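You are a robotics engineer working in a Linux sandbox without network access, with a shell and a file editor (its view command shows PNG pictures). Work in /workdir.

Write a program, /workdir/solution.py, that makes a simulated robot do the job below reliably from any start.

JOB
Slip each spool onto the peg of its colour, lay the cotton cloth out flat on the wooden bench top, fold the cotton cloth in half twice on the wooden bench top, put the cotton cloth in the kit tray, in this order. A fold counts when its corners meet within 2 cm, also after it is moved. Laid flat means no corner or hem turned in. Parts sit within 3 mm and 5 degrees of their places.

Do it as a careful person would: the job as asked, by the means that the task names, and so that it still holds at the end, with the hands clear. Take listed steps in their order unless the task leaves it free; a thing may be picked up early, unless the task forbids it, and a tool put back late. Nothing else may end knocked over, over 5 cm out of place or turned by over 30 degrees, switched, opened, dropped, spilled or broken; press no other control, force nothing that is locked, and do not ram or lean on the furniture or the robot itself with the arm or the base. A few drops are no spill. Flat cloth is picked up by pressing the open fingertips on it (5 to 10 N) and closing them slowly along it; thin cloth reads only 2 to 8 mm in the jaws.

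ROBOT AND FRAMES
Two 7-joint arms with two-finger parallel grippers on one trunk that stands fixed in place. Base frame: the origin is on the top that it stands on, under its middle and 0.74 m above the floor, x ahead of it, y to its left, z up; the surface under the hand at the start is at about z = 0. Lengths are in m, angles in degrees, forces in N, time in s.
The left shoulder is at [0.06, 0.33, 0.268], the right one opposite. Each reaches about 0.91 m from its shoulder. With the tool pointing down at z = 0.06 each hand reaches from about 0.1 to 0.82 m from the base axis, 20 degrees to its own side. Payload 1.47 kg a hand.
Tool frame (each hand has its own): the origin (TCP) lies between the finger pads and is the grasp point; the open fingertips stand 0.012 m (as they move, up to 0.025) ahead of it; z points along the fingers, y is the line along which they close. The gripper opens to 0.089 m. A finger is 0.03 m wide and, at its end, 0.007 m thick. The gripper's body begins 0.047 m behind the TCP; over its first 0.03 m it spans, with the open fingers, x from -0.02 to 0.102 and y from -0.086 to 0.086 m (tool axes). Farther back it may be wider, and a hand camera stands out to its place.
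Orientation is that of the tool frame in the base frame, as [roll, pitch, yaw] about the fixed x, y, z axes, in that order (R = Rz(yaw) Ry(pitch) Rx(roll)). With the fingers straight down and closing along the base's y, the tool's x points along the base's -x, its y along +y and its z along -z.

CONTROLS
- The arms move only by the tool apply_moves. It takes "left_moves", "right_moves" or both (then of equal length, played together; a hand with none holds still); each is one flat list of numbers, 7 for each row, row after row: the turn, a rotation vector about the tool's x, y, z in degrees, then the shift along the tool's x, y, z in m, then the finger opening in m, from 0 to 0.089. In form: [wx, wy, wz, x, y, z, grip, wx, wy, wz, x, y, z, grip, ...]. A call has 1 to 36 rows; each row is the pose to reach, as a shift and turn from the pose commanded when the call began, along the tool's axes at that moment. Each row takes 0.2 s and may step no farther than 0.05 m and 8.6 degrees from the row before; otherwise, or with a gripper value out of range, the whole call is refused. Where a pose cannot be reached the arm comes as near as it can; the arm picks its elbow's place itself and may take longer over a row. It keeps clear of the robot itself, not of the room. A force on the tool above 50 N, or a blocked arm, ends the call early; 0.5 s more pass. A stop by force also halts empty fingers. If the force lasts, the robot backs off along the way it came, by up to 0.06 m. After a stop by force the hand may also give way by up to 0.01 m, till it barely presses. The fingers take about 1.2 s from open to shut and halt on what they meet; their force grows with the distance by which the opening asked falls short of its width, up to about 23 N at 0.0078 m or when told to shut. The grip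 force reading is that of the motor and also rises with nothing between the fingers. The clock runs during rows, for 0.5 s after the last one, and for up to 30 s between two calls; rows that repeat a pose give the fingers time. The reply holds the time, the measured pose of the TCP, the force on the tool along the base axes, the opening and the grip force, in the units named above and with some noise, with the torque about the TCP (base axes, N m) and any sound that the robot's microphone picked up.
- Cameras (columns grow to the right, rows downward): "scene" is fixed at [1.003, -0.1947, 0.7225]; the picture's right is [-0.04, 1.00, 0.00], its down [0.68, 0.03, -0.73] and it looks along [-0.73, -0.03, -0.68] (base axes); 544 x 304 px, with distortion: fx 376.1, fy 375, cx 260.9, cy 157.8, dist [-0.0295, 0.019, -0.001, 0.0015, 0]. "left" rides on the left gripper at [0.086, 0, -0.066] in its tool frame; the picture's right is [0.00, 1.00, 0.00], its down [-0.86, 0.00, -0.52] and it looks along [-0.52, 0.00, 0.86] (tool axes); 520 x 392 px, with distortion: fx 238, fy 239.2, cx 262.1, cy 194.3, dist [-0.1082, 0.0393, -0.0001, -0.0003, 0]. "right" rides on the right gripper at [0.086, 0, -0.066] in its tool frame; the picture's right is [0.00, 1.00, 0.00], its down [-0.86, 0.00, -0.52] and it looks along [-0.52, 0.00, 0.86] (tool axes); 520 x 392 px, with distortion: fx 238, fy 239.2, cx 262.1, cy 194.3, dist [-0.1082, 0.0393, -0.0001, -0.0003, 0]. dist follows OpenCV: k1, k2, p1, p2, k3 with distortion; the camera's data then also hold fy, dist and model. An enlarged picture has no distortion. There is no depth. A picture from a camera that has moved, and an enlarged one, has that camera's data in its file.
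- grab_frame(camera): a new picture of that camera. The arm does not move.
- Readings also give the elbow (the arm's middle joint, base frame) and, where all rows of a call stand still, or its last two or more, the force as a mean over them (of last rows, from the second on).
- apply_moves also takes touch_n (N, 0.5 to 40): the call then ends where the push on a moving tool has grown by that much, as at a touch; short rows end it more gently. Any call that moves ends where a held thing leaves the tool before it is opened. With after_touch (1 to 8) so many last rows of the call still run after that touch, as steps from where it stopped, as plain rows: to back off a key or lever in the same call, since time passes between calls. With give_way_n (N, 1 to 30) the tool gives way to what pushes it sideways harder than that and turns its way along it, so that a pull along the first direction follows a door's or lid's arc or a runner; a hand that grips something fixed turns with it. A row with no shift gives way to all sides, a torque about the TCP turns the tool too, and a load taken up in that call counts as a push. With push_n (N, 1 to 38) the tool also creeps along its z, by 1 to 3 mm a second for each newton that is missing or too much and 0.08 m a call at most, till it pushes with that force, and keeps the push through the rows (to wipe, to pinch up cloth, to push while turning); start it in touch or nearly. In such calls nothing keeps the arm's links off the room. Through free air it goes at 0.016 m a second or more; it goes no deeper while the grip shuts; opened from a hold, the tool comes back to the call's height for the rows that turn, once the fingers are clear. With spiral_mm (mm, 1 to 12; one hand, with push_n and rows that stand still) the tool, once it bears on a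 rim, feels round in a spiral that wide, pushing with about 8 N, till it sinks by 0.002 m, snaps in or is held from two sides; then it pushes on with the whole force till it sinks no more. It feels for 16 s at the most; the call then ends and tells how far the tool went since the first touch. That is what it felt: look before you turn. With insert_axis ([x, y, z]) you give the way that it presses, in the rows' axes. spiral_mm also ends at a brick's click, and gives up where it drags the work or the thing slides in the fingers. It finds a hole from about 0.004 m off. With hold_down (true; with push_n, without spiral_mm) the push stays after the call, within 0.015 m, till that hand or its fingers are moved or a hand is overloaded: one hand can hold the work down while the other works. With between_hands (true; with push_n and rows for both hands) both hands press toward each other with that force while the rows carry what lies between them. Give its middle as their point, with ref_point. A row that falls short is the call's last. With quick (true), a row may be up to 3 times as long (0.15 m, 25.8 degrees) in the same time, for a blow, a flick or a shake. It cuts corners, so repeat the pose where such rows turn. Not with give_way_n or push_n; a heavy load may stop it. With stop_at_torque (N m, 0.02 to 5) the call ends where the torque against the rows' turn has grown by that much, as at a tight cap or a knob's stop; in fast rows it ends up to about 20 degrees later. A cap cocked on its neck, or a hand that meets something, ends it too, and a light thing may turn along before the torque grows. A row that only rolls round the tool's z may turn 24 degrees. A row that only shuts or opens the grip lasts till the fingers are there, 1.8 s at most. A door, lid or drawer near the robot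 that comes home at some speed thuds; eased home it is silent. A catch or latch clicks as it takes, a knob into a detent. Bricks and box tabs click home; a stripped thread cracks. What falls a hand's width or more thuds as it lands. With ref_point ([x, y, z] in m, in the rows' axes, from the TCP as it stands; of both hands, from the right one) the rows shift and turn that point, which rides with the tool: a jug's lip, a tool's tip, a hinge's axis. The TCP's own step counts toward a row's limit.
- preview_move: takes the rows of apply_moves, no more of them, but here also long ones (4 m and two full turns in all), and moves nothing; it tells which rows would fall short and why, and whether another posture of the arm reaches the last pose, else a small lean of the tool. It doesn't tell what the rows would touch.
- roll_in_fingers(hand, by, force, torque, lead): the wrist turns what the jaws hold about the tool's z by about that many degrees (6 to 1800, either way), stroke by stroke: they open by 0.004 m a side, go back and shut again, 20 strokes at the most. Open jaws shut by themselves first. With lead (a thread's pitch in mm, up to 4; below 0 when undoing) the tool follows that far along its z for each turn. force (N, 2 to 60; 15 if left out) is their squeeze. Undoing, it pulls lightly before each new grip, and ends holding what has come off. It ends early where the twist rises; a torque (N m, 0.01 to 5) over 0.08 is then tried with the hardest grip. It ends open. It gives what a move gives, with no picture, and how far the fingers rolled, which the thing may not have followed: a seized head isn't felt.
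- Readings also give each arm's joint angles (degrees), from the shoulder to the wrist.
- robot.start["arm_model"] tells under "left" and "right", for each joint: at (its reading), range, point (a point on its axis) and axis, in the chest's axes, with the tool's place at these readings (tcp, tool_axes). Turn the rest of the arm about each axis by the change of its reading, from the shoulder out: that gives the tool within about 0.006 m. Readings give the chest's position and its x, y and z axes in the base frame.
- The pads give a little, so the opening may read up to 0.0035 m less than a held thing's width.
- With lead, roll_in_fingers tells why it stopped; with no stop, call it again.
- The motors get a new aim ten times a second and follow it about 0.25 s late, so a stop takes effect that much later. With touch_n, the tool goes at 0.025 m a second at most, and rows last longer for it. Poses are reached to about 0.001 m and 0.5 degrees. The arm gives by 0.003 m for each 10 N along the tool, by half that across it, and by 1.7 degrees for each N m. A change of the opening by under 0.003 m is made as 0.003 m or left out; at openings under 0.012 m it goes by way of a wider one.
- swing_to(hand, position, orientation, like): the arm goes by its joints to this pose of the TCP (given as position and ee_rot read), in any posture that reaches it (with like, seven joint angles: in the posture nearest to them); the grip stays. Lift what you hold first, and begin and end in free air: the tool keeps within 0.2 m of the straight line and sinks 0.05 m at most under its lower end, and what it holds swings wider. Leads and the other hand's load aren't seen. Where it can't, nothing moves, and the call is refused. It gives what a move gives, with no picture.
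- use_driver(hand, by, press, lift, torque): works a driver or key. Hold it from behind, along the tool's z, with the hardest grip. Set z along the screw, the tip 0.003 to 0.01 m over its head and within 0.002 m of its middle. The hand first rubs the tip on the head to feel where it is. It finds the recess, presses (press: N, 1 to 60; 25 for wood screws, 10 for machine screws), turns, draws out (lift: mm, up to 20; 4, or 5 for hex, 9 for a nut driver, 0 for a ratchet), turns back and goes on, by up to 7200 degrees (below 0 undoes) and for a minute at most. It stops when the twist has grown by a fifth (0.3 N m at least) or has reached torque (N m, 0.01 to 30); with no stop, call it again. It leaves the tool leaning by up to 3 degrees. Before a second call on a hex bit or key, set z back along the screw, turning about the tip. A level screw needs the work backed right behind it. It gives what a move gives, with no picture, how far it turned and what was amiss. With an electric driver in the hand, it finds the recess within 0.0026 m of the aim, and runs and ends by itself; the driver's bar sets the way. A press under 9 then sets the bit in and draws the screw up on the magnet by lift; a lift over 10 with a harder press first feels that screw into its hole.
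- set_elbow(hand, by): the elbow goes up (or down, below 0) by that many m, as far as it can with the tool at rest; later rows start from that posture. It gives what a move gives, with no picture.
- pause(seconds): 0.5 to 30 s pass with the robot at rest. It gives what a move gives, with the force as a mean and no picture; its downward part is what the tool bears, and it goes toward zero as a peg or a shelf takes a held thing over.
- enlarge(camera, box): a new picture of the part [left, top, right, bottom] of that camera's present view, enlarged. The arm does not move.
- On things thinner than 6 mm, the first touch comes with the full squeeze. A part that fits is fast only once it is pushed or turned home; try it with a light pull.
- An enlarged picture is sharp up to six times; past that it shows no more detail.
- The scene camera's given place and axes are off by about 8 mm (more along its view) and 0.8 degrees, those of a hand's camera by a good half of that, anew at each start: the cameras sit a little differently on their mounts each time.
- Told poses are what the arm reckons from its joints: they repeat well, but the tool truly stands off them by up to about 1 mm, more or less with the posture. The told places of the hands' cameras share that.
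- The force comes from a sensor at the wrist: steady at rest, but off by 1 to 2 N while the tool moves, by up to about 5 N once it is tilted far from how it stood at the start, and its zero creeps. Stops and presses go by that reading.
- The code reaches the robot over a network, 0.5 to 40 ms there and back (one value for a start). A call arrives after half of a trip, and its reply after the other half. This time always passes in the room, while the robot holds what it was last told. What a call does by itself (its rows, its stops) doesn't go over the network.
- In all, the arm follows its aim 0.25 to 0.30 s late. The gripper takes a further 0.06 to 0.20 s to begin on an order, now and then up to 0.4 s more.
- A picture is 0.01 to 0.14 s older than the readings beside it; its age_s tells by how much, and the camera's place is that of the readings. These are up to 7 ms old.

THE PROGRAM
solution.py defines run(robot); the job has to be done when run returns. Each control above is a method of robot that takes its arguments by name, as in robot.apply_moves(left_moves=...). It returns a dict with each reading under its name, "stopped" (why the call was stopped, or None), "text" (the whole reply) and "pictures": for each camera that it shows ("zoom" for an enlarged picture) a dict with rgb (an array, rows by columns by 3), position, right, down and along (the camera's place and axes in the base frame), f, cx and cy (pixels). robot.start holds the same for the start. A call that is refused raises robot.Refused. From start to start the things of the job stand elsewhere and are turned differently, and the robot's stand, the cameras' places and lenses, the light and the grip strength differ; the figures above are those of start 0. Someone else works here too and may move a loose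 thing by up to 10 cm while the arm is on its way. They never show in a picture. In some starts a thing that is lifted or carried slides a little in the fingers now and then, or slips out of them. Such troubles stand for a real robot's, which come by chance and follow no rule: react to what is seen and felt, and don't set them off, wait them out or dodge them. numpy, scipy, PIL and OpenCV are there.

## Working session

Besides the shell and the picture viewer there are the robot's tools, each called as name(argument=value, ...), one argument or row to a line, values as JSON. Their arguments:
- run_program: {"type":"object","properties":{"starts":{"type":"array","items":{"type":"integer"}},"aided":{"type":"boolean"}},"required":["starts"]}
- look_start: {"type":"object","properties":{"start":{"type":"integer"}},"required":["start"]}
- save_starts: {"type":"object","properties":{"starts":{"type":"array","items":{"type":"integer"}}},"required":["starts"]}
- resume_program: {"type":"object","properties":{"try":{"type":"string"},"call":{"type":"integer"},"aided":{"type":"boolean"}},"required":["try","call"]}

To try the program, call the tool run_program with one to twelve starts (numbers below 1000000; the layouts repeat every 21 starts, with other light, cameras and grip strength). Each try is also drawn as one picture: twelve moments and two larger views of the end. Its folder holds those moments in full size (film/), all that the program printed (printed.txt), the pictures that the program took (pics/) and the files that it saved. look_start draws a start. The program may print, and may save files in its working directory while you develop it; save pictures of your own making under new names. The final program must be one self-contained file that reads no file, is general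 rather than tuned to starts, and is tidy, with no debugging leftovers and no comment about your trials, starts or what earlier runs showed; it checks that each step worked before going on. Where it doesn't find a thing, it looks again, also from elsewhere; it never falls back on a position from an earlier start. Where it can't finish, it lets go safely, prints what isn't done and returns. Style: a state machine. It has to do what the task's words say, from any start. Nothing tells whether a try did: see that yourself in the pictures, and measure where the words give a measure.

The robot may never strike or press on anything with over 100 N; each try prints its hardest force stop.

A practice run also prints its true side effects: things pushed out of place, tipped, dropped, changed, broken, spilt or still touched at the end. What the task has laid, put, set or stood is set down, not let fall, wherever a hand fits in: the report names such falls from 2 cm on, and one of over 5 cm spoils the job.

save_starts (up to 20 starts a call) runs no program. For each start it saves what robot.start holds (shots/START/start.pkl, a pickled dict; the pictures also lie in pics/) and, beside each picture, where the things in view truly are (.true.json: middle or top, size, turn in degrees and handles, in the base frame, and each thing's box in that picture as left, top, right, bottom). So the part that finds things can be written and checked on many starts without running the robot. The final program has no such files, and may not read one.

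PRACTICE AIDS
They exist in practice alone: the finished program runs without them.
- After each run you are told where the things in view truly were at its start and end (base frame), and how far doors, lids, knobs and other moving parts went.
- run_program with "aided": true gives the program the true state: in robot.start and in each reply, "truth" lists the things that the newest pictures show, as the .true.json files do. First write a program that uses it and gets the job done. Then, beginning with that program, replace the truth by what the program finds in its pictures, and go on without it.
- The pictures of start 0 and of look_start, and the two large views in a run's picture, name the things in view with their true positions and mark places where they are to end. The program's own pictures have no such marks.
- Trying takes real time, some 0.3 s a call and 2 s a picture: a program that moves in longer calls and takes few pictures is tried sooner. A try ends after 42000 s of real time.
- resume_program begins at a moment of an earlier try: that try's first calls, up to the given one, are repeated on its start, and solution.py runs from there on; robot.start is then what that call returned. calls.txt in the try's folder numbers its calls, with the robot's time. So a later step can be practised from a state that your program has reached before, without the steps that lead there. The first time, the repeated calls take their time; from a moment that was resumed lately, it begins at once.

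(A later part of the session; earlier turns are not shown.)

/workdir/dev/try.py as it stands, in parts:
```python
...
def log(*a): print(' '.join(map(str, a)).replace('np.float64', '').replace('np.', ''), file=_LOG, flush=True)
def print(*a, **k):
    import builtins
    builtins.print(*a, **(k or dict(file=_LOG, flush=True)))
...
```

View /workdir/runs/033_start29/film.png

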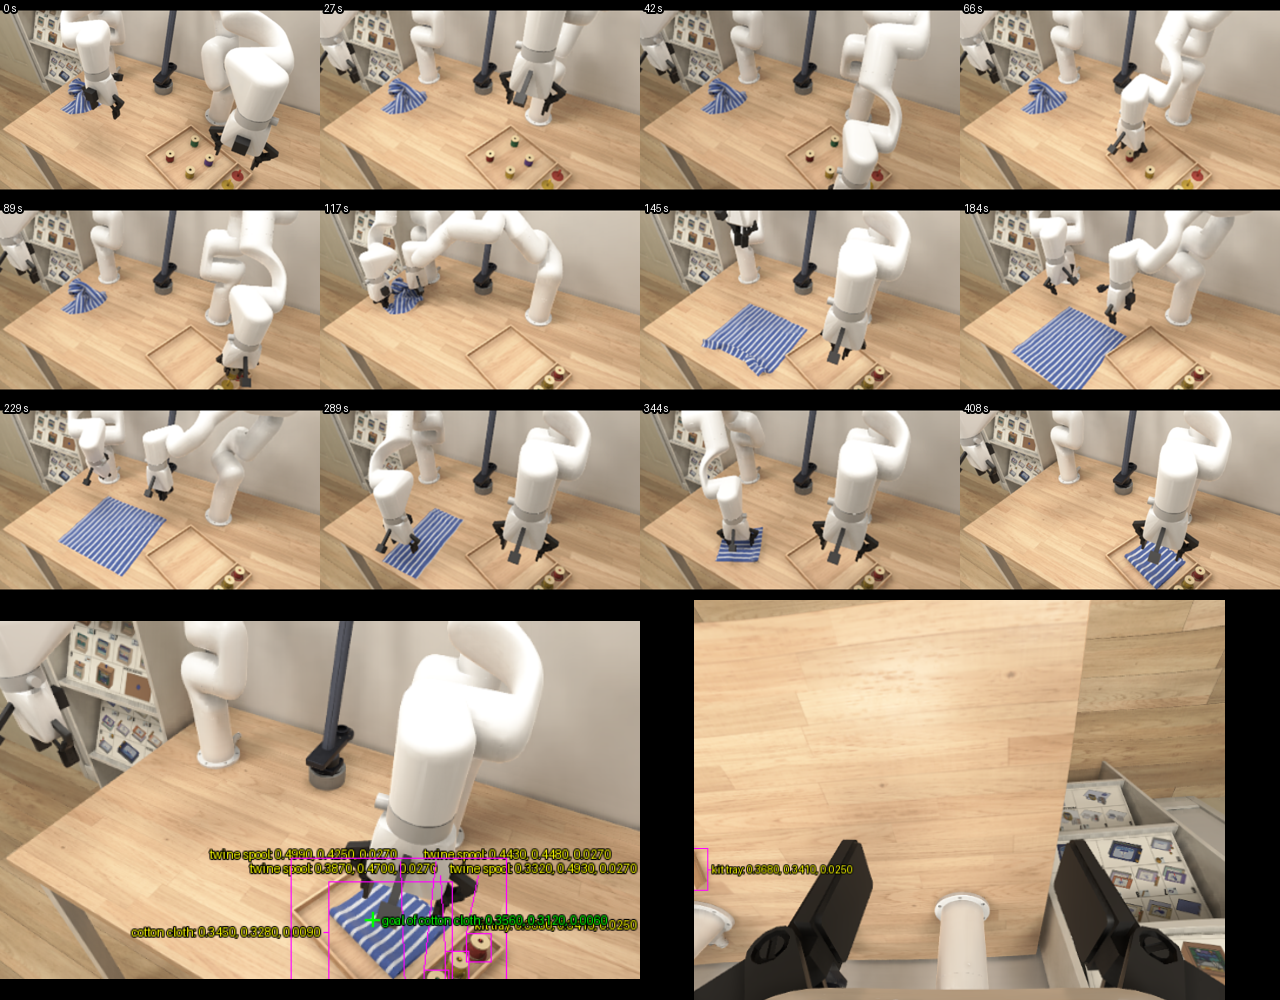

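```bash
cd /workdir; cat > dev/seq.py <<'E'
import sys,glob,re
run=sys.argv[1]; starts=sys.argv[2:]
for d in sorted(glob.glob(f'/workdir/runs/{run}_start*'),key=lambda d:int(d.split('start')[-1])):
    s=d.split('start')[-1]
    if starts and s not in starts: continue
    out=[];hang=''
    for l in open(d+'/log.txt'):
        w=l.split()
        if l.startswith('TRUE inspect'): out.append(f"[{w[3]}:{l.split('open')[1].split()[0]}"+(f"/{l.split('spread')[1].strip(' []'+chr(10)).split(', ')[w[1][-1]=='2']}" if w[1][-1]!='0' else '')+']')
        elif l.startswith('HANG'): hang=f' H{float(w[1]):.2f},{w[3]}'
        elif l.startswith('LAY_BY (True'):
            m=eval(l[7:]); out.append(f"L{m[1]}({m[2][0][1]},{m[2][1][1]}{hang})")
        elif l.startswith('DRAW (True'): out.append(f"d({eval(l[5:])[2]})")
        elif l.startswith('TROUBLE'): out.append('!<'+l[8:].split(' [')[0][:45]+'>')
        elif l.startswith('CRASH'): out.append('CRASH')
        elif l.startswith('STATE') and w[1] not in ('inspect','spread','survey','feel_edge'): out.append(dict(haul='h',fold_once='F1',bring_out='b',fold_twice='F2',turn_round='R',stow='STOW',finish='FIN',mount_spools='M').get(w[1],w[1]))
    last=[l for l in open(d+'/log.txt') if l.startswith('STATE')][-1].split()
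    print(s,' '.join(out),'t',last[3],'real',last[5],'\n')
E
python3 dev/seq.py 034; grep -h TROUBLE runs/034_start*/log.txt | cut -c1-260 | sort | uniq -c | sort -rn | head -40
```

```text
22 [25:0.26] L0(0.15,0.79 H0.85,327) [43:0.78] h [56:0.99] F1 [72:0.51/10] b [79:0.53/11] b [86:0.52/10] b [93:0.51/10] h [105:0.5] h [117:0.52] d(0.91) [126:0.45] d(0.96) [136:0.41] d(0.72) [146:0.37] d(0.0) [157:0.32] !<no safe path> [180:0.26] d(0.73) [194:0.24] d(0.58) [208:0.23] d(0.0) [222:0.28] d(0.8) [233:0.25] L0(0.0,0.44 H0.24,194) [252:0.41] h [264:0.46] h [276:0.48] h [288:0.49] h [300:0.51] h [313:0.52] h [325:0.54] h [337:0.56] h [349:0.58] h [361:0.58] h t 668.5 real 3637 

23 [26:0.25] L0(0.01,0.14 H0.43,263) [45:0.6] h [58:0.64] L180(0.0,0.9 H0.59,307) [77:0.63] h [90:0.65] L180(0.05,0.94 H0.54,266) [109:0.7] h [122:0.71] L180(0.0,0.92 H0.57,280) [141:0.61] h [154:0.61] L180(0.0,0.95 H0.65,323) [173:0.65] h [186:0.67] L180(0.08,0.84 H0.68,318) [200:0.76] h [213:0.79] L180(0.85,0.9 H0.76,327) [227:0.77] h [238:0.98] h [251:1.0] F1 [267:0.49/4] b [274:0.51/4] F2 [288:0.27/8] R [297:0.26/21] b [304:0.26/14] STOW t 582.6 real 3529 

24 [23:0.21] d(0.02) [37:0.31] d(0.0) [51:0.21] d(0.0) [60:0.21] d(0.32) [72:0.25] L0(0.0,0.84 H0.50,244) [91:0.51] h [104:0.6] h [117:0.59] L0(0.02,0.72 H0.59,252) [136:0.59] h [149:0.66] L180(0.25,0.22 H0.55,192) [168:0.53] h [181:0.55] L180(0.01,0.9 H0.68,276) [200:0.54] h [213:0.53] L180(0.03,0.91 H0.55,202) [232:0.54] h [245:0.57] L180(0.36,0.94 H0.71,255) [260:0.62] h [273:0.64] L0(0.0,0.76 H0.56,250) [292:0.6] h [305:0.64] h t 560.5 real 3618 

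25 [26:0.29] L0(0.03,0.81 H0.17,263) [45:0.7] h [58:0.78] h [71:0.82] h [84:0.86] L180(0.88,0.77 H0.30,321) [98:0.85] h [111:0.86] L180(0.71,0.89 H0.30,330) [129:0.84] L180(0.9,0.83 H0.27,333) [147:0.85] L180(0.92,0.93 H0.30,331) [165:0.84] L180(0.91,0.9 H0.28,329) [183:0.85] L180(0.91,0.91 H0.30,330) [201:0.85] L180(0.8,0.91 H0.28,329) [219:0.86] L180(0.93,0.82 H0.29,330) [237:0.84] h [250:0.86] L180(0.78,0.92 H0.29,328) [268:0.85] L180(0.85,0.89 H0.29,330) [286:0.85] L180(0.93,0.88 H0.28,330) t 591.1 real 3686 

26 [28:0.23] d(0.1) [40:0.45] d(0.0) [54:0.51] d(0.75) [68:0.46] d(0.59) [82:0.41] d(0.48) [96:0.41] d(0.06) [110:0.48] L180(0.65,0.42 H0.32,349) [128:0.47] d(0.04) [139:0.47] d(0.07) [150:0.42] !<no safe path> [168:0.24] d(0.0) [178:0.23] L0(0.24,0.01 H0.18,347) [196:0.34] h [203:0.35] L180(0.46,0.14 H0.36,240) [220:0.48] h [232:0.49] !<no safe path> [255:0.27] d(0.01) [264:0.29] !<no safe path> t 548.5 real 3705 

27 [24:0.24] d(0.24) [38:0.38] L0(0.0,0.67 H0.18,273) [57:0.53] h [70:0.63] h [83:0.72] h [96:0.77] h [109:0.84] h [122:0.92] h [135:0.92] d(0.96) [149:0.85] !<no safe path> [180:0.25] h [193:0.31] h !<swing_to was refused: it found no way there; > [197:0.31] h !<swing_to was refused: it found no way there; > [201:0.31] d(0.93) [210:0.5] h [223:0.55] h [236:0.6] h [249:0.66] h [262:0.73] h [275:0.84] h [290:0.88] L180(0.92,0.94 H0.30,332) [309:0.78] h [322:0.81] !<no safe path> [344:0.35] d(0.96) [359:0.36] !<no safe path> [399:0.27] t 676.1 real 3693 

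28 !<the left camera sees too little bare wood> [36:0.29] !<no safe path> [51:0.82] h [64:0.88] h [77:0.93] h [90:0.97] h [103:0.97] h [116:0.97] L0(0.85,0.9 H0.36,329) [130:0.82] h [143:0.89] h [156:0.95] L180(0.85,0.93 H0.39,330) [174:0.85] h [187:0.85] !<no safe path> [200:0.86] h [213:0.89] L180(0.94,0.92 H0.39,329) [231:0.85] h [244:0.88] L180(0.88,0.88 H0.39,329) [258:0.87] h [271:0.87] !<no safe path> [301:0.28] h [308:0.3] h [315:0.32] h [322:0.33] h [329:0.35] h [336:0.36] h [343:0.37] h [351:0.38] h [358:0.37] h !<the rear of the cloth is out of reach> [360:0.37] t 641.3 real 3526 

30 [24:0.28] d(0.0) [38:0.61] L0(0.05,0.88 H0.56,288) [57:0.65] h [70:0.7] h [83:0.75] L180(0.51,0.95 H0.71,245) [102:0.71] h [115:0.72] L180(0.9,0.95 H0.88,331) [133:0.66] h [146:0.99] h [159:1.0] F1 [175:0.51/11] b [182:0.51/11] F2 [196:0.26/9] R [205:0.26/24] b [212:0.25/20] STOW t 396.5 real 2462 

31 [27:0.24] !<swing_to was refused: it found no way there; > [32:0.24] !<swing_to was refused: it found no way there; > [36:0.24] !<swing_to was refused: it found no way there; > [41:0.24] !<swing_to was refused: it found no way there; > [45:0.24] !<swing_to was refused: it found no way there; > [50:0.24] !<swing_to was refused: it found no way there; > [54:0.24] !<swing_to was refused: it found no way there; > [59:0.24] !<swing_to was refused: it found no way there; > [63:0.24] !<swing_to was refused: it found no way there; > [68:0.24] !<swing_to was refused: it found no way there; > [72:0.24] !<swing_to was refused: it found no way there; > [77:0.24] !<swing_to was refused: it found no way there; > [81:0.24] !<swing_to was refused: it found no way there; > [86:0.24] !<swing_to was refused: it found no way there; > [90:0.24] !<swing_to was refused: it found no way there; > [95:0.24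] !<swing_to was refused: it found no way there; > [99:0.24] !<swing_to was refused: it found no way there; > [104:0.24] !<swing_to was refused: it found no way there; > [108:0.24] !<swing_to was refused: it found no way there; > [113:0.24] !<swing_to was refused: it found no way there; > [117:0.24] t 162.0 real 637 

33 [26:0.24] L0(0.8,0.44 H0.70,340) [44:0.87] h [57:0.96] h [70:0.97] L180(0.95,0.95 H0.78,330) [88:0.8] h [101:1.0] h [114:1.0] F1 [130:0.5/54] b [137:0.5/54] F2 [151:0.27/54] R [160:0.27/52] b [168:0.25/52] STOW t 322.1 real 1996 

36 [27:0.23] L0(0.25,0.0 H0.42,289) [46:0.63] h [59:0.74] h [72:0.81] h [85:0.82] !<no safe path> [107:0.32] d(0.06) [121:0.25] !<no safe path> [143:0.31] d(0.01) [154:0.33] !<no safe path> [180:0.25] d(0.71) [191:0.25] !<no safe path> [214:0.28] d(0.0) [228:0.26] !<no safe path> [250:0.32] d(0.0) [261:0.33] !<no safe path> [283:0.3] d(0.5) [297:0.28] !<no safe path> t 551.6 real 3834 

38 [27:0.23] d(0.1) [41:0.45] L0(0.04,0.75 H0.51,308) [59:0.47] h [72:0.49] L180(0.14,0.95 H0.56,233) [91:0.62] h [104:0.65] L180(0.0,0.94 H0.62,260) [123:0.63] L180(0.0,0.79 H0.57,257) [142:0.65] L180(0.15,0.93 H0.73,296) [157:0.62] h [170:0.83] h [183:0.83] h [196:0.83] L0(0.16,0.93 H0.80,306) [214:0.79] h [227:0.98] L180(0.92,0.87 H0.90,330) [245:0.66] h [258:1.0] h [271:1.0] F1 [287:0.53/3] b [294:0.52/4] b [301:0.52/3] b [308:0.5/3] h [320:0.52] h [332:0.52] d(0.95) [346:0.42] d(0.96) t 651.8 real 3685 

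      6 TROUBLE swing_to was refused: it found no way there; nothing moved ['spread:1709', 'spread:1301', '<genexpr>:1301', 'g:1855', 'draw:1369', 'alone:1009', '<genexpr>:1009', 'reach:409', 'swing:374', '_logged:1784', 'call:184'] arms(15, 2)-0
      4 TROUBLE swing_to was refused: it found no way there; nothing moved ['spread:1709', 'spread:1301', '<genexpr>:1301', 'g:1855', 'draw:1369', 'alone:1009', '<genexpr>:1009', 'reach:409', 'swing:374', '_logged:1784', 'call:184'] arms(20, 1)-7
      4 TROUBLE swing_to was refused: it found no way there; nothing moved ['spread:1709', 'spread:1293', '<genexpr>:1293', 'g:1855', 'lay_by:1328', 'reach:409', 'swing:374', '_logged:1784', 'call:184'] rwall-5
      3 TROUBLE swing_to was refused: it found no way there; nothing moved ['spread:1709', 'spread:1293', '<genexpr>:1293', 'g:1855', 'lay_by:1328', 'reach:409', 'swing:374', '_logged:1784', 'call:184'] rwall-4
      2 TROUBLE swing_to was refused: it found no way there; nothing moved ['haul:1712', 'haul:1393', '<genexpr>:1393', 'slide:1232', 'reach:409', 'swing:374', '_logged:1784', 'call:184'] rack-8
      1 TROUBLE the rear of the cloth is out of reach ['haul:1712', 'haul:1397'] r30spool-6
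      1 TROUBLE the left camera sees too little bare wood ['survey:1667', 'survey:939'] rack-5
      1 TROUBLE swing_to was refused: it found no way there; nothing moved ['spread:1709', 'spread:1293', '<genexpr>:1293', 'g:1855', 'lay_by:1328', 'reach:409', 'swing:374', '_logged:1784', 'call:184'] rwall-8
      1 TROUBLE swing_to was refused: it found no way there; nothing moved ['spread:1709', 'spread:1293', '<genexpr>:1293', 'g:1855', 'lay_by:1328', 'reach:409', 'swing:374', '_logged:1784', 'call:184'] rwall-6
      1 TROUBLE swing_to was refused: it found no way there; nothing moved ['spread:1709', 'spread:1293', '<genexpr>:1293', 'g:1855', 'lay_by:1328', 'reach:409', 'swing:374', '_logged:1784', 'call:184'] rwall-3
      1 TROUBLE no safe path ['spread:1709', 'spread:1293', '<genexpr>:1293', 'g:1855', 'lay_by:1341', 'move:300'] IKr[583,-360,36][-6,22,3,136,5,0,82]
      1 TROUBLE no safe path ['spread:1709', 'spread:1293', '<genexpr>:1293', 'g:1855', 'lay_by:1341', 'move:300'] IKr[580,-358,32][-7,22,4,136,4,0,82]
      1 TROUBLE no safe path ['spread:1709', 'spread:1293', '<genexpr>:1293', 'g:1855', 'lay_by:1341', 'move:300'] IKr[580,-354,32][-5,22,3,136,5,0,82]
      1 TROUBLE no safe path ['spread:1709', 'spread:1293', '<genexpr>:1293', 'g:1855', 'lay_by:1341', 'move:300'] IKr[530,-237,32][12,17,-7,141,-46,0,-38]
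      1 TROUBLE no safe path ['spread:1709', 'spread:1293', '<genexpr>:1293', 'g:1855', 'lay_by:1341', 'move:300'] IKr[530,-236,32][16,17,-10,141,-43,0,-40]
      1 TROUBLE no safe path ['spread:1709', 'spread:1293', '<genexpr>:1293', 'g:1855', 'lay_by:1340', '_carry2:1910', 'carry:1222', 'go:328', 'move:300'] IKr[275,-292,365][13,-20,-2,113,0,119,-79]
      1 TROUBLE no safe path ['spread:1709', 'spread:1293', '<genexpr>:1293', 'g:1855', 'lay_by:1340', '_carry2:1910', 'carry:1222', 'go:328', 'move:300'] IKr[275,-288,365][17,-20,-5,113,-1,119,-77]
      1 TROUBLE no safe path ['spread:1709', 'spread:1293', '<genexpr>:1293', 'g:1855', 'lay_by:1340', '_carry2:1910', 'carry:1222', 'go:328', 'move:300'] IKr[275,-284,365][18,-20,-5,113,-1,119,-76]
      1 TROUBLE no safe path ['spread:1709', 'spread:1293', '<genexpr>:1293', 'g:1855', 'lay_by:1340', '_carry2:1910', 'carry:1222', 'go:328', 'move:300'] IKr[275,-280,365][15,-20,-2,113,0,119,-77]
      1 TROUBLE no safe path ['spread:1709', 'spread:1293', '<genexpr>:1293', 'g:1855', 'lay_by:1340', '_carry2:1910', 'carry:1222', 'go:328', 'move:300'] IKr[275,-277,365][21,-19,-6,112,-2,119,-75]
      1 TROUBLE no safe path ['spread:1709', 'spread:1293', '<genexpr>:1293', 'g:1855', 'lay_by:1340', '_carry2:1910', 'carry:1222', 'go:328', 'move:300'] IKr[275,-275,365][12,-19,0,112,0,119,-77]
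      1 TROUBLE no safe path ['spread:1709', 'spread:1293', '<genexpr>:1293', 'g:1855', 'lay_by:1340', '_carry2:1910', 'carry:1222', 'go:328', 'move:300'] IKr[275,-270,365][17,-19,-2,112,-1,119,-76]
      1 TROUBLE no safe path ['spread:1709', 'spread:1293', '<genexpr>:1293', 'g:1855', 'lay_by:1340', '_carry2:1910', 'carry:1222', 'go:328', 'move:300'] IKr[275,-231,365][24,-19,-1,112,-1,116,-67]
      1 TROUBLE no safe path ['spread:1709', 'spread:1293', '<genexpr>:1293', 'g:1855', 'lay_by:1340', '_carry2:1910', 'carry:1222', 'go:328', 'move:300'] IKr[275,-218,365][19,-11,5,105,0,118,-67]
      1 TROUBLE no safe path ['spread:1709', 'spread:1293', '<genexpr>:1293', 'g:1855', 'lay_by:1340', '_carry2:1910', 'carry:1222', 'go:328', 'move:300'] IKr[275,-209,365][20,-11,5,105,0,118,114]
      1 TROUBLE no safe path ['spread:1709', 'spread:1293', '<genexpr>:1293', 'g:1855', 'lay_by:1340', '_carry2:1910', 'carry:1222', 'go:328', 'move:300'] IKr[275,-200,365][21,-11,4,105,0,117,-65]
      1 TROUBLE no safe path ['spread:1709', 'spread:1293', '<genexpr>:1293', 'g:1855', 'lay_by:1340', '_carry2:1910', 'carry:1222', 'go:328', 'move:300'] IKr[275,-182,365][28,-12,-1,105,0,116,118]
```

```bash
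cd /workdir; cat dev/tags.py; cat dev/top.py | head -40; ls runs/034_start23/*.pkl | xargs -n1 basename | tr '\n' ' '
```

```text
import sys,glob,cv2,numpy as np,pickle,os
# tags.py RUN starts(comma|all) tag[,tag] cols scale
run,starts,tags,cols,sc=sys.argv[1],sys.argv[2],sys.argv[3].split(','),int(sys.argv[4]),float(sys.argv[5])
ds=sorted(glob.glob(f'runs/{run}_start*'),key=lambda d:int(d.split('start')[-1])) if starts=='all' else [f'runs/{run}_start{s}' for s in starts.split(',')]
ims=[]
for d in ds:
    fs=sorted(f for t in tags for f in glob.glob(f'{d}/k*_{t}*.pkl'))
    row=[]
    for f in fs:
        x=pickle.load(open(f,'rb'))['pic']['rgb'][...,::-1]; x=cv2.copyMakeBorder(x[:392,:520],0,392-min(392,x.shape[0]),0,0,0)
        x=cv2.resize(x,None,fx=sc,fy=sc,interpolation=cv2.INTER_AREA)
        cv2.putText(x,d.split('start')[-1]+' '+os.path.basename(f)[1:-4],(3,13),0,0.42,(0,0,255),1); row.append(x)
    if cols<0:
        row=row[:-cols]
        while row and len(row)<-cols: row.append(row[0]*0)
    ims+=row
cols=abs(cols)
while len(ims)%cols: ims.append(ims[0]*0)
cv2.imwrite('dev/v.png',np.vstack([np.hstack(ims[i:i+cols]) for i in range(0,len(ims),cols)])); print(len(ims))
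# top.py RUN cols scale start:call ...   rectified top views (x up, y left) with true corners
from vis import *
run,cols,sc=sys.argv[1],int(sys.argv[2]),float(sys.argv[3]); ims=[]; half=float(os.environ.get('HALF',0.23))
for a in sys.argv[4:]:
    s,k=a.split(':'); f=glob.glob(f'/workdir/runs/{run}_start{s}/k{int(k):03d}_*.pkl')[0]; v=load(f)
    c=[t for t in v.truth if 'own_corners' in t][0]; C=np.array(c['own_corners']); mid=(C[:,:2].min(0)+C[:,:2].max(0))/2 if c['lies_open']>0.7 else np.array(c['centre'][:2])
    ch=Chart(mid,half,half/230,-90); im=show(v.sample(ch.points,0.003)[0])[::-1].copy()
    for i,p in enumerate(C):
        q=ch.pixel(p[:2]); q=(int(q[0]),int(im.shape[0]-1-q[1])); cv2.circle(im,q,3,(255,0,0),-1); cv2.putText(im,f'{i} z{round(p[2]*1000)}',(q[0]-14,q[1]-6),0,0.42,(200,0,0),1)
    cv2.putText(im,f"{a} open {c['lies_open']} top {c['top_z']}",(3,13),0,0.5,(0,0,0),1); ims.append(im)
montage(ims,cols,sc)
k003_survey_left.pkl k004_survey_right.pkl k007_survey_left.pkl k008_survey_right.pkl k011_survey_left.pkl k012_survey_right.pkl k014_survey_left.pkl k015_survey_right.pkl k017_survey_left.pkl k025_inspect0_right.pkl k026_inspect0_left.pkl k036_hang_scene.pkl k044_inspect0_right.pkl k045_inspect0_left.pkl k057_inspect0_right.pkl k058_inspect0_left.pkl k068_hang_scene.pkl k076_inspect0_right.pkl k077_inspect0_left.pkl k089_inspect0_right.pkl k090_inspect0_left.pkl k100_hang_scene.pkl k108_inspect0_right.pkl k109_inspect0_left.pkl k121_inspect0_right.pkl k122_inspect0_left.pkl k132_hang_scene.pkl k140_inspect0_right.pkl k141_inspect0_left.pkl k153_inspect0_right.pkl k154_inspect0_left.pkl k164_hang_scene.pkl k172_inspect0_right.pkl k173_inspect0_left.pkl k185_inspect0_right.pkl k186_inspect0_left.pkl k195_hang_scene.pkl k199_inspect0_right.pkl k200_inspect0_left.pkl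 k212_inspect0_right.pkl k213_inspect0_left.pkl k222_hang_scene.pkl k226_inspect0_right.pkl k227_inspect0_left.pkl k237_inspect0_right.pkl k238_inspect0_left.pkl k250_inspect0_right.pkl k251_inspect0_left.pkl k266_inspect1_right.pkl k267_inspect1_left.pkl k273_inspect1_right.pkl k274_inspect1_left.pkl k287_inspect2_right.pkl k288_inspect2_left.pkl k296_inspect2_right.pkl k297_inspect2_left.pkl k303_inspect2_right.pkl k304_inspect2_left.pkl 
```

```bash
cd /workdir; python3 dev/tags.py 034 23,25,30,33 hang -7 0.55; cp dev/v.png dev/m1.png; cd dev; python3 top.py 034 5 0.72 23:25 23:57 23:89 23:121 23:153 23:185 23:212 30:37 30:82 30:114 38:40 38:71 38:103 38:122 38:141; cat vis.py | head -30
```

```text
28
import pickle,glob,sys,os,numpy as np,cv2,time,json
ns={}
exec(''.join(open(f).read() for f in sorted(glob.glob('/workdir/src/*.py'))),ns); globals().update(ns)
np.set_printoptions(precision=3,suppress=True,linewidth=200)
def load(f,fix=None):
    d=pickle.load(open(f,'rb')); h=d.get('cam') or ('left' if 'left' in f[-10:] else 'right' if 'right' in f[-10:] else 'scene')
    w=wood_colour(d['pic']['rgb']); w=d.get('wood',np.array([205.,171,140])) if w is None else w
    if fix is None: fix=d.get('fix',np.zeros(6))
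    v=View(d['pic'],Rotation.from_euler('xyz',d['r'][h+'_ee_rot'],degrees=True).as_matrix() if h!='scene' else np.eye(3),w,fix); v.truth=d['truth']; v.r=d['r']; v.name=f; v.hand=h; return v
def dirs(run): return sorted(glob.glob(f'/workdir/runs/{run}_start*'),key=lambda d:int(d.split('start')[-1]))
def show(rgb): return np.ascontiguousarray(np.clip(rgb*[205,171,140],0,255).astype(np.uint8))
def montage(ims,cols,scale=1.0,path='/workdir/dev/v.png'):
    ims=[cv2.resize(np.clip(i,0,255).astype(np.uint8),None,fx=scale,fy=scale,interpolation=cv2.INTER_AREA) for i in ims]
    H=max(i.shape[0] for i in ims); W=max(i.shape[1] for i in ims)
    ims=[cv2.copyMakeBorder(i if i.ndim==3 else np.dstack([i]*3),0,H-i.shape[0],0,W-i.shape[1],0,0) for i in ims]
    while len(ims)%cols: ims.append(ims[0]*0)
    cv2.imwrite(path,np.vstack([np.hstack(ims[i:i+cols]) for i in range(0,len(ims),cols)])[...,::-1])
if os.path.exists('/workdir/dev/v.png'): os.remove('/workdir/dev/v.png')
```

View /workdir/dev/m1.png

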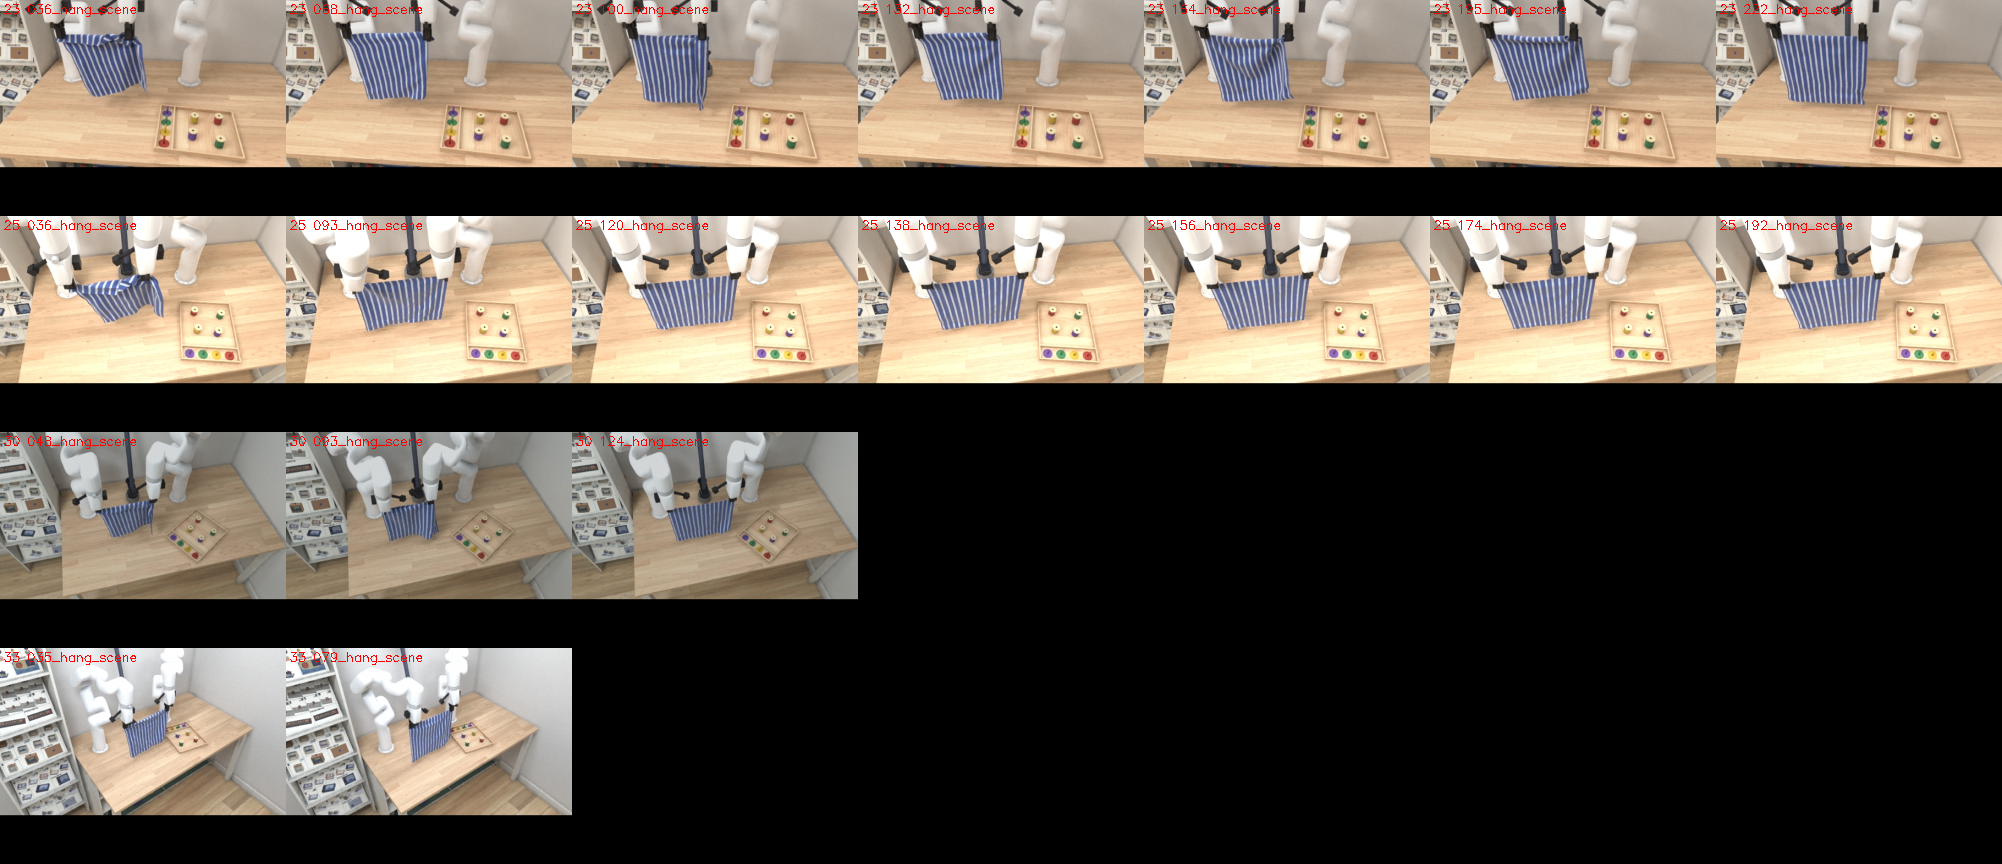

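View /workdir/dev/v.png

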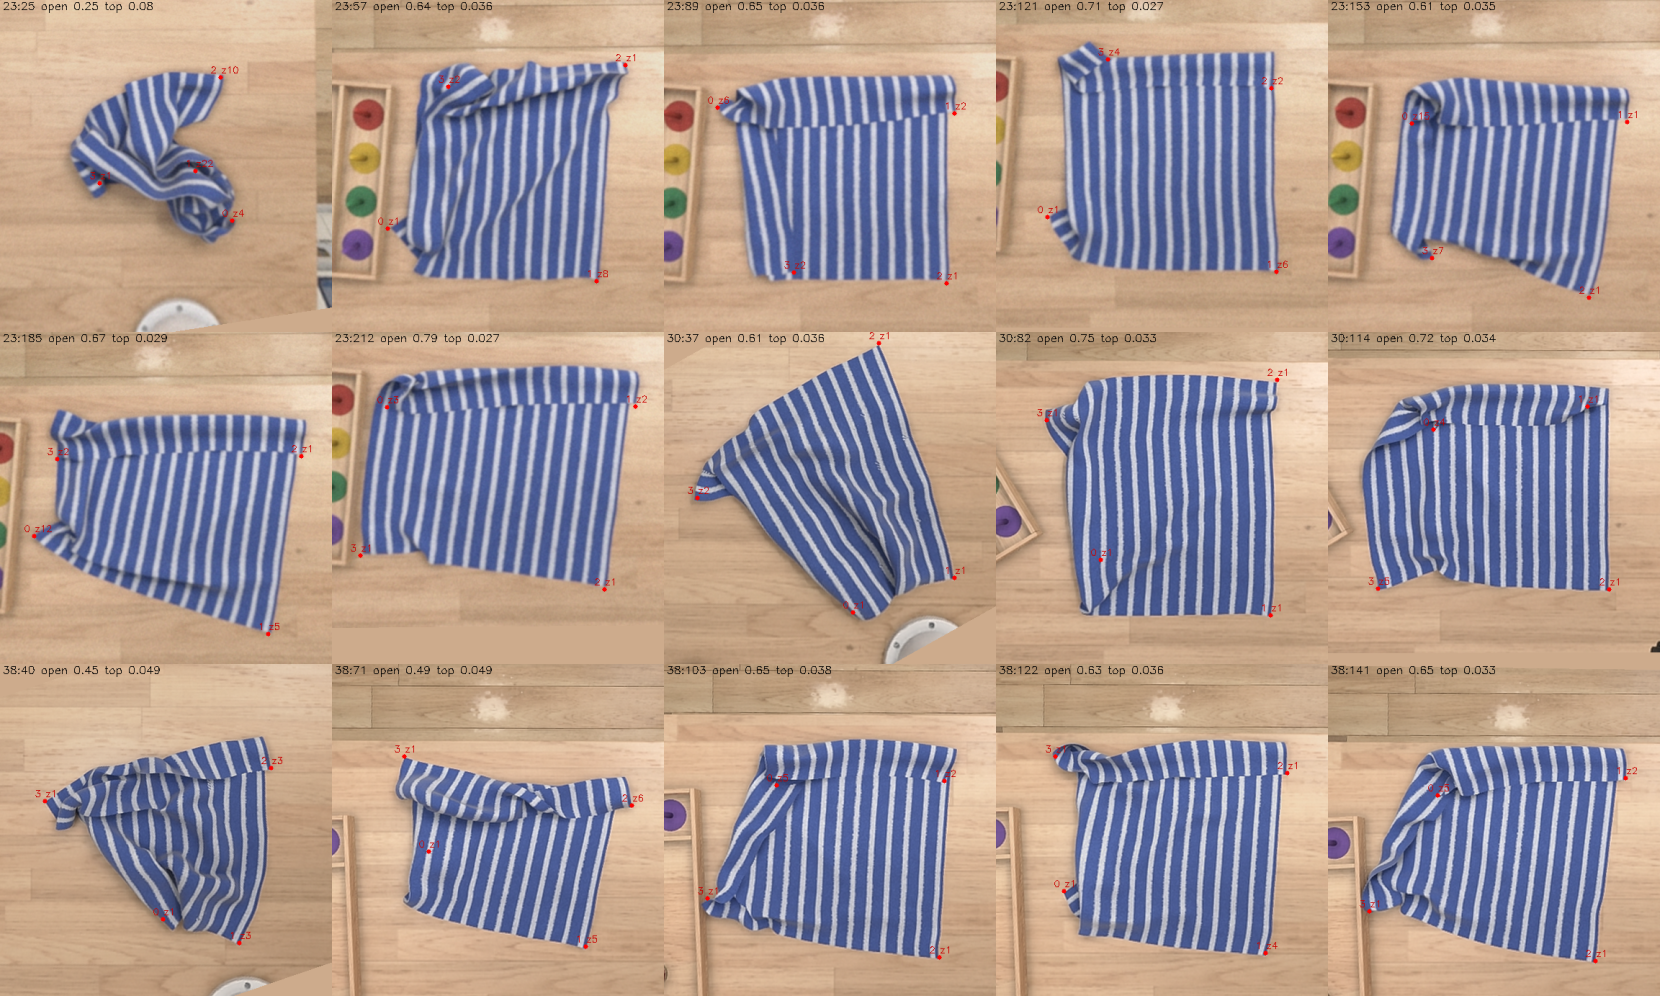

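```bash
cd /workdir; sed -n '/FRONT/,$p' runs/034_start31/log.txt | head -16 | cut -c1-220; echo; grep -n "" runs/034_start31/calls.txt | sed -n 26,34p; echo; grep -B7 -m2 "swing_to was refused" runs/034_start27/log.txt | cut -c1-220; echo ....; tail -48 runs/034_start27/log.txt | cut -c1-200
```

```text
FRONT 0.6187
STATE inspect t 34.2 real 139
  [22] t=35.5 r p=[0.6583, -0.3006, 0.1598] o=[180, 6, 0] F=[-0.2, 0.2, 0.2] w=0.0 gf=21.9 j=[5, 24, -2, 98, 1, 52, 2]  
  [23] t=36.5 l swing p=[0.4777, 0.3664, 0.2693] o=[-175, 0, 0] F=[0.3, -0.3, -0.1] w=0.089 gf=0.0 j=[0, -11, -4, 122, -1, 69, 1]  
  [24] t=38.6 r swing p=[0.2942, -0.3748, 0.464] o=[169, 0, 0] F=[-0.1, -0.1, 0.0] w=0.0 gf=22.2 j=[-11, -38, 0, 110, 0, 108, 0]  
  [25] t=39.9 r p=[0.2944, -0.3748, 0.464] o=[169, 0, 0] F=[-0.1, 0.1, 0.0] w=0.0707 gf=0.1 j=[-11, -38, 0, 110, 0, 108, 0]  
SEEN inspect0 area 0.239 cut 0 None -> spread
TRUE inspect0 call 27 [[157, -471, 1], [247, -443, 18], [344, -434, 2], [171, -297, 1]] open 0.24 top 0.078 spread [99, 221]
STATE spread t 39.9 real 166
  [28] t=44.4 r swing p=[0.3168, -0.4143, 0.1599] o=[78, -8, 3] F=[0.6, 0.5, 0.1] w=0.089 gf=0.0 j=[-19, -29, 0, 154, 0, 63, 84]  
LAY_BY failed (None, 0, [([155, -270], 0.55), ([343, -434], 0.71)], None)
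TROUBLE swing_to was refused: it found no way there; nothing moved ['spread:1709', 'spread:1293', '<genexpr>:1293', 'g:1855', 'lay_by:1328', 'reach:409', 'swing:374', '_logged:1784', 'call:184'] rwall-8
TRUE trouble call 28 [[157, -471, 1], [247, -443, 18], [344, -434, 2], [171, -297, 1]] open 0.24 top 0.078 spread [99, 221]
spread: swing_to was refused: it found no way there; nothing moved
STATE inspect t 44.4 real 181
  [29] t=45.3 l swing p=[0.4778, 0.3664, 0.2696] o=[-175, 0, 0] F=[0.2, -0.5, 0.0] w=0.089 gf=0.0 j=[0, -11, -4, 122, -1, 69, 1]  

26:26 39.9 s enlarge
27:27 40.2 s grab_frame
28:28 44.4 s swing_to
29:29 45.3 s swing_to
30:30 47.8 s swing_to
31:31 47.8 s enlarge
32:32 48.1 s grab_frame
33:33 50.5 s swing_to
34:34 52.5 s apply_moves

  [190] t=326.3 r swing p=[0.4226, -0.3601, 0.4412] o=[176, 17, -1] F=[0.2, 0.2, -0.2] w=0.0123 gf=0.1 j=[-4, -33, 0, 117, 0, 79, 0]  
  [191] t=328.4 l p=[0.4778, 0.3681, 0.2701] o=[-175, 0, 0] F=[0.0, 0.2, 0.1] w=0.0887 gf=0.0 j=[-4, -11, -1, 122, 0, 69, 0]  
  [191] t=328.4 r p=[0.4223, -0.3603, 0.441] o=[175, 17, -1] F=[0.4, 0.3, -0.4] w=0.0887 gf=0.1 j=[-4, -33, 0, 117, 0, 79, 0]  
SEEN inspect0 area 0.269 cut 0 None -> haul
TRUE inspect0 call 193 [[606, -285, -159], [399, -301, 1], [357, -466, 1], [567, -443, -68]] open 0.31 top 0.027 spread [186, 347]
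STATE haul t 328.4 real 2012
  [194] t=330.6 r swing p=[0.3795, -0.4281, 0.1594] o=[163, 0, 0] F=[0.3, 0.3, -0.3] w=0.0887 gf=0.1 j=[-17, -21, 0, 150, 0, 51, 0]  
TROUBLE swing_to was refused: it found no way there; nothing moved ['haul:1712', 'haul:1393', '<genexpr>:1393', 'slide:1232', 'reach:409', 'swing:374', '_logged:1784', 'call:184'] rack-8
TRUE trouble call 194 [[606, -285, -159], [399, -301, 1], [357, -466, 1], [567, -443, -68]] open 0.31 top 0.027 spread [186, 347]
haul: swing_to was refused: it found no way there; nothing moved
....
  [357] t=608.7 r p=[0.3356, -0.0511, 0.4415] o=[-135, 12, 12] F=[0.4, 0.0, -0.4] w=0.0883 gf=0.1 j=[46, -28, -1, 113, 0, 77, 0]  
SEEN inspect0 area 0.337 cut 0 ('corners', [[454, -242], [476, 110], [360, 114], [329, -234]], 'sides', [125, 353, 116, 350], 'gaps', [3, 8, 6, 3]) -> spread
TRUE inspect0 call 359 [[366, -235, 4], [344, 73, 13], [416, 110, 1], [403, -233, 1]] open 0.36 top 0.039 spread [82, 349]
STATE spread t 608.7 real 3341
  [360] t=611.9 r swing p=[0.4224, -0.2264, 0.1602] o=[-95, 0, 0] F=[0.4, 0.0, -0.3] w=0.0883 gf=0.0 j=[17, -12, -1, 142, 0, 50, -69]  
  [361] t=613.8 l swing p=[0.4374, 0.0957, 0.1595] o=[90, 0, 0] F=[-0.1, 0.5, 0.4] w=0.0887 gf=0.1 j=[16, 0, 16, 129, 0, 51, -58]  
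  [362] t=614.7 l p=[0.439, 0.0956, 0.0985] o=[90, 0, 0] F=[-0.2, 0.3, 0.2] w=0.05 gf=0.1 j=[16, 7, 16, 132, -3, 41, -56]  
  [362] t=614.7 r p=[0.4224, -0.2257, 0.0968] o=[-95, 0, 0] F=[0.5, -0.1, -0.6] w=0.0496 gf=0.1 j=[17, -5, -1, 146, 0, 38, -69]  
  [363] t=615.9 l p=[0.4371, 0.0961, 0.0307] o=[90, 0, 0] F=[-0.1, 0.5, 0.2] w=0.05 gf=0.0 j=[17, 16, 14, 134, -7, 30, -53]  
  [363] t=615.9 r p=[0.4225, -0.2261, 0.031] o=[-95, 0, 0] F=[0.5, 0.0, -0.4] w=0.0496 gf=0.2 j=[17, 6, 0, 148, -1, 25, -68]  
  [364] t=622.5 l p=[0.4391, 0.0944, 0.0266] o=[90, 0, 0] F=[-1.0, -0.1, 7.0] w=0.0036 gf=4.8 j=[17, 17, 14, 134, -8, 29, -52] push_n=7 
  [364] t=622.5 r p=[0.4235, -0.2254, 0.0281] o=[-95, 0, 0] F=[-0.5, 1.0, 6.4] w=0.0065 gf=11.1 j=[16, 7, 0, 148, 0, 24, -69] push_n=7 
  [365] t=623.4 l p=[0.4376, 0.0958, 0.0361] o=[90, 0, 0] F=[0.0, 0.2, 0.0] w=0.0025 gf=2.2 j=[17, 16, 14, 134, -7, 31, -53]  
  [365] t=623.4 r p=[0.422, -0.2261, 0.0383] o=[-95, 0, 0] F=[0.4, -0.1, -0.5] w=0.0061 gf=10.8 j=[16, 5, 0, 148, 0, 27, -69]  
PINCH ({'left': ([438, 96], 90, [0.0, 0.0]), 'right': ([422, -226], 265, [-0.0, -0.0])}, [(0.0025, 2.2), (0.0061, 10.8)])
  [366] t=625.9 l p=[0.2986, 0.0524, 0.3754] o=[90, 0, 0] F=[-0.2, 0.6, -0.3] w=0.0025 gf=2.2 j=[22, -23, 21, 113, 8, 88, -49]  
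  [366] t=625.9 r p=[0.2996, -0.2384, 0.3762] o=[-90, -15, -6] F=[0.5, -0.3, -0.8] w=0.0061 gf=10.4 j=[19, -28, 2, 117, 0, 107, -70]  
  [367] t=628.3 l p=[0.2991, 0.0884, 0.3754] o=[90, 0, 0] F=[0.0, 0.2, -0.1] w=0.0025 gf=2.5 j=[22, -27, 17, 117, 8, 89, -53] touch_n=1.2 STOP stopped in row 2 (left hand): the force on the tool chang
HANG 0.348 span 329
TRUE hang call 368 [[293, -243, 105], [311, 106, 129], [302, 92, 267], [291, -248, 348]] open 0.1 top 0.366 spread [243, 417]
  [369] t=634.0 l p=[0.5314, 0.0846, 0.0329] o=[90, 22, 0] F=[-0.4, 0.8, 1.2] w=0.0025 gf=2.3 j=[19, 24, 7, 127, -55, 15, -14]  
  [369] t=634.0 r p=[0.5302, -0.2361, 0.0325] o=[-90, 22, 0] F=[0.4, 0.2, -0.4] w=0.0047 gf=20.8 j=[16, 17, -10, 141, -43, 0, -40]  
LAY_BY failed (None, 0, [([468, 110], 0.74), ([451, -243], 0.96)], None)
TROUBLE no safe path ['spread:1709', 'spread:1293', '<genexpr>:1293', 'g:1855', 'lay_by:1341', 'move:300'] IKr[530,-236,32][16,17,-10,141,-43,0,-40]
TRUE trouble call 369 [[348, -243, 1], [392, 104, 4], [505, 90, 1], [542, -242, 4]] open 0.6 top 0.03 spread [194, 377]
spread: no safe path
STATE inspect t 634.0 real 3550
  [370] t=635.2 r p=[0.5291, -0.2337, 0.1588] o=[-89, 22, 0] F=[0.6, 3.6, -2.5] w=0.0047 gf=20.9 j=[0, -4, 12, 142, -10, 21, -70]  
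  [371] t=636.4 l p=[0.5318, 0.0852, 0.1578] o=[90, 22, 0] F=[0.2, 0.5, 0.1] w=0.0025 gf=1.8 j=[9, 7, 20, 128, -27, 28, -39]  
  [372] t=637.6 l swing p=[0.5554, 0.2057, 0.195] o=[121, 15, 8] F=[5.1, 10.5, 5.9] w=0.0 gf=17.1 j=[4, 3, 14, 123, -19, 44, -28]  STOP stopped (left hand): the held thing left the tool; the commanded
  [373] t=639.4 l p=[0.4502, 0.3901, 0.2741] o=[108, -1, -1] F=[0.4, 0.9, 0.2] w=0.0887 gf=0.0 j=[-5, -15, -4, 125, 0, 71, -80]  
  [373] t=639.4 r p=[0.4493, -0.4014, 0.2801] o=[-110, 0, 0] F=[0.3, 0.0, -0.3] w=0.0887 gf=0.2 j=[-7, -16, -3, 125, 0, 71, -80]  
  [376] t=642.0 l swing p=[0.4502, 0.2802, 0.4002] o=[-180, 12, 0] F=[-0.1, 0.4, 0.1] w=0.0887 gf=0.1 j=[8, -25, 0, 116, -2, 77, 8]  
  [377] t=644.5 r swing p=[0.4499, -0.2796, 0.3997] o=[180, 12, 0] F=[0.3, -0.2, -0.7] w=0.0887 gf=0.1 j=[8, -25, 0, 116, -1, 77, 8]  
  [380] t=647.0 l swing p=[0.4801, 0.1797, 0.2802] o=[-110, 0, 0] F=[0.1, 0.6, 0.3] w=0.0887 gf=0.0 j=[16, -6, 4, 115, 0, 71, 89]  
  [381] t=649.3 r swing p=[0.4798, -0.1796, 0.2801] o=[110, 0, 0] F=[0.4, -0.2, -0.3] w=0.0887 gf=0.0 j=[17, -6, 3, 115, 0, 71, 89]  
  [384] t=655.3 l swing p=[0.4502, 0.3996, 0.2804] o=[110, 0, 0] F=[0.1, 0.6, 0.5] w=0.0887 gf=0.0 j=[-8, -16, -2, 125, 0, 71, -80]  
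  [385] t=659.4 r swing p=[0.4502, -0.4, 0.28] o=[-110, 0, 0] F=[0.2, -0.4, -0.3] w=0.0887 gf=0.0 j=[-7, -16, -3, 124, -1, 71, -79]  
  [388] t=662.0 l swing p=[0.4504, 0.2793, 0.4001] o=[180, 12, 0] F=[0.0, 0.2, 0.1] w=0.0887 gf=0.0 j=[8, -25, 0, 116, -2, 77, 8]  
  [389] t=664.5 r swing p=[0.4497, -0.2795, 0.3999] o=[180, 12, 0] F=[0.2, -0.1, -0.4] w=0.0887 gf=0.0 j=[8, -25, 0, 116, -2, 77, 9]  
  [392] t=666.9 l swing p=[0.4803, 0.1801, 0.2801] o=[-110, 0, 0] F=[-0.3, 0.5, 0.3] w=0.0887 gf=0.0 j=[17, -6, 3, 115, 0, 71, 89]  
  [393] t=669.3 r swing p=[0.4799, -0.18, 0.2798] o=[110, 0, 0] F=[0.5, -0.2, -0.5] w=0.0887 gf=0.0 j=[18, -6, 2, 115, 0, 71, 90]  
  [396] t=673.6 r swing p=[0.1775, -0.7196, 0.4632] o=[140, 0, 0] F=[0.3, -0.2, -0.6] w=0.0887 gf=0.2 j=[-70, -8, -3, 87, 0, 101, -33]  
  [397] t=676.1 l swing p=[0.4788, 0.367, 0.2695] o=[-175, 0, 0] F=[-0.1, 0.4, 0.3] w=0.0887 gf=0.0 j=[-3, -11, -2, 122, 0, 69, 0]  
SEEN inspect0 area 0.014 cut 0 None -> spread
TRUE inspect0 call 399 [[595, -304, -739], [587, 20, -720], [505, 129, -739], [632, -157, -732]] open 0.27 top -0.702 spread [152, 442]
STATE spread t 676.1 real 3693
Not done: cloth folded twice, cloth in the tray
```

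```bash
cd /workdir/dev; python3 top.py 034 5 0.72 33:113 33:129 33:136 33:150 33:159 22:55 22:71 22:78 22:85 22:92 38:270 38:286 38:293 38:300 38:307; cd ..; grep -E "^SEEN inspect[12]" runs/034_start{33,38,30}/log.txt | cut -c10-200
```

```text
start33/log.txt:SEEN inspect1 area 0.49 cut 0 ('corners', [[606, -148], [604, 28], [257, 32], [250, -143]], 'sides', [357, 176, 346, 175], 'gaps', [6, 1, 1, 4]) -> bring_out
start33/log.txt:SEEN inspect1 area 0.486 cut 0 ('corners', [[638, -145], [639, 31], [288, 27], [289, -147]], 'sides', [349, 176, 350, 174], 'gaps', [4, 4, 2, 2]) -> fold_twice
start33/log.txt:SEEN inspect2 area 0.245 cut 0 ('corners', [[459, -154], [463, 23], [287, 26], [283, -147]], 'sides', [176, 177, 176, 173], 'gaps', [1, 2, 1, 2]) -> turn_round
start33/log.txt:SEEN inspect2 area 0.242 cut 0 ('corners', [[616, -163], [660, 8], [496, 55], [447, -114]], 'sides', [176, 177, 171, 176], 'gaps', [2, 10, 2, 1]) -> bring_out
start33/log.txt:SEEN inspect2 area 0.245 cut 0 ('corners', [[639, -149], [645, 29], [471, 34], [465, -143]], 'sides', [174, 177, 174, 177], 'gaps', [2, 5, 2, 1]) -> stow
start38/log.txt:SEEN inspect1 area 0.505 cut 0 ('corners', [[611, -148], [609, 30], [253, 31], [251, -147]], 'sides', [360, 178, 356, 178], 'gaps', [5, 1, 2, 3]) -> bring_out
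start38/log.txt:SEEN inspect1 area 0.492 cut 0 ('corners', [[634, -147], [638, 30], [285, 30], [286, -147]], 'sides', [349, 177, 352, 177], 'gaps', [5, 3, 2, 2]) -> bring_out
start38/log.txt:SEEN inspect1 area 0.485 cut 0 ('corners', [[634, -145], [638, 32], [290, 30], [292, -148]], 'sides', [342, 177, 348, 178], 'gaps', [3, 4, 2, 2]) -> bring_out
start38/log.txt:SEEN inspect1 area 0.476 cut 0 ('corners', [[632, -144], [637, 33], [295, 30], [297, -148]], 'sides', [335, 177, 342, 178], 'gaps', [3, 4, 2, 2]) -> haul
start30/log.txt:SEEN inspect1 area 0.496 cut 0 ('corners', [[610, -148], [608, 29], [254, 26], [252, -147]], 'sides', [358, 177, 354, 174], 'gaps', [4, 2, 2, 3]) -> bring_out
start30/log.txt:SEEN inspect1 area 0.494 cut 0 ('corners', [[641, -147], [638, 30], [284, 25], [284, -147]], 'sides', [357, 177, 354, 172], 'gaps', [3, 3, 2, 3]) -> fold_twice
start30/log.txt:SEEN inspect2 area 0.247 cut 0 ('corners', [[458, -148], [457, 30], [280, 26], [284, -148]], 'sides', [175, 179, 177, 174], 'gaps', [1, 2, 1, 2]) -> turn_round
start30/log.txt:SEEN inspect2 area 0.239 cut 0 ('corners', [[626, -178], [651, -5], [496, 40], [452, -133]], 'sides', [180, 175, 162, 178], 'gaps', [5, 3, 3, 1]) -> bring_out
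start30/log.txt:SEEN inspect2 area 0.24 cut 0 ('corners', [[640, -164], [643, 11], [475, 23], [466, -156]], 'sides', [174, 175, 168, 179], 'gaps', [2, 2, 2, 2]) -> stow
```

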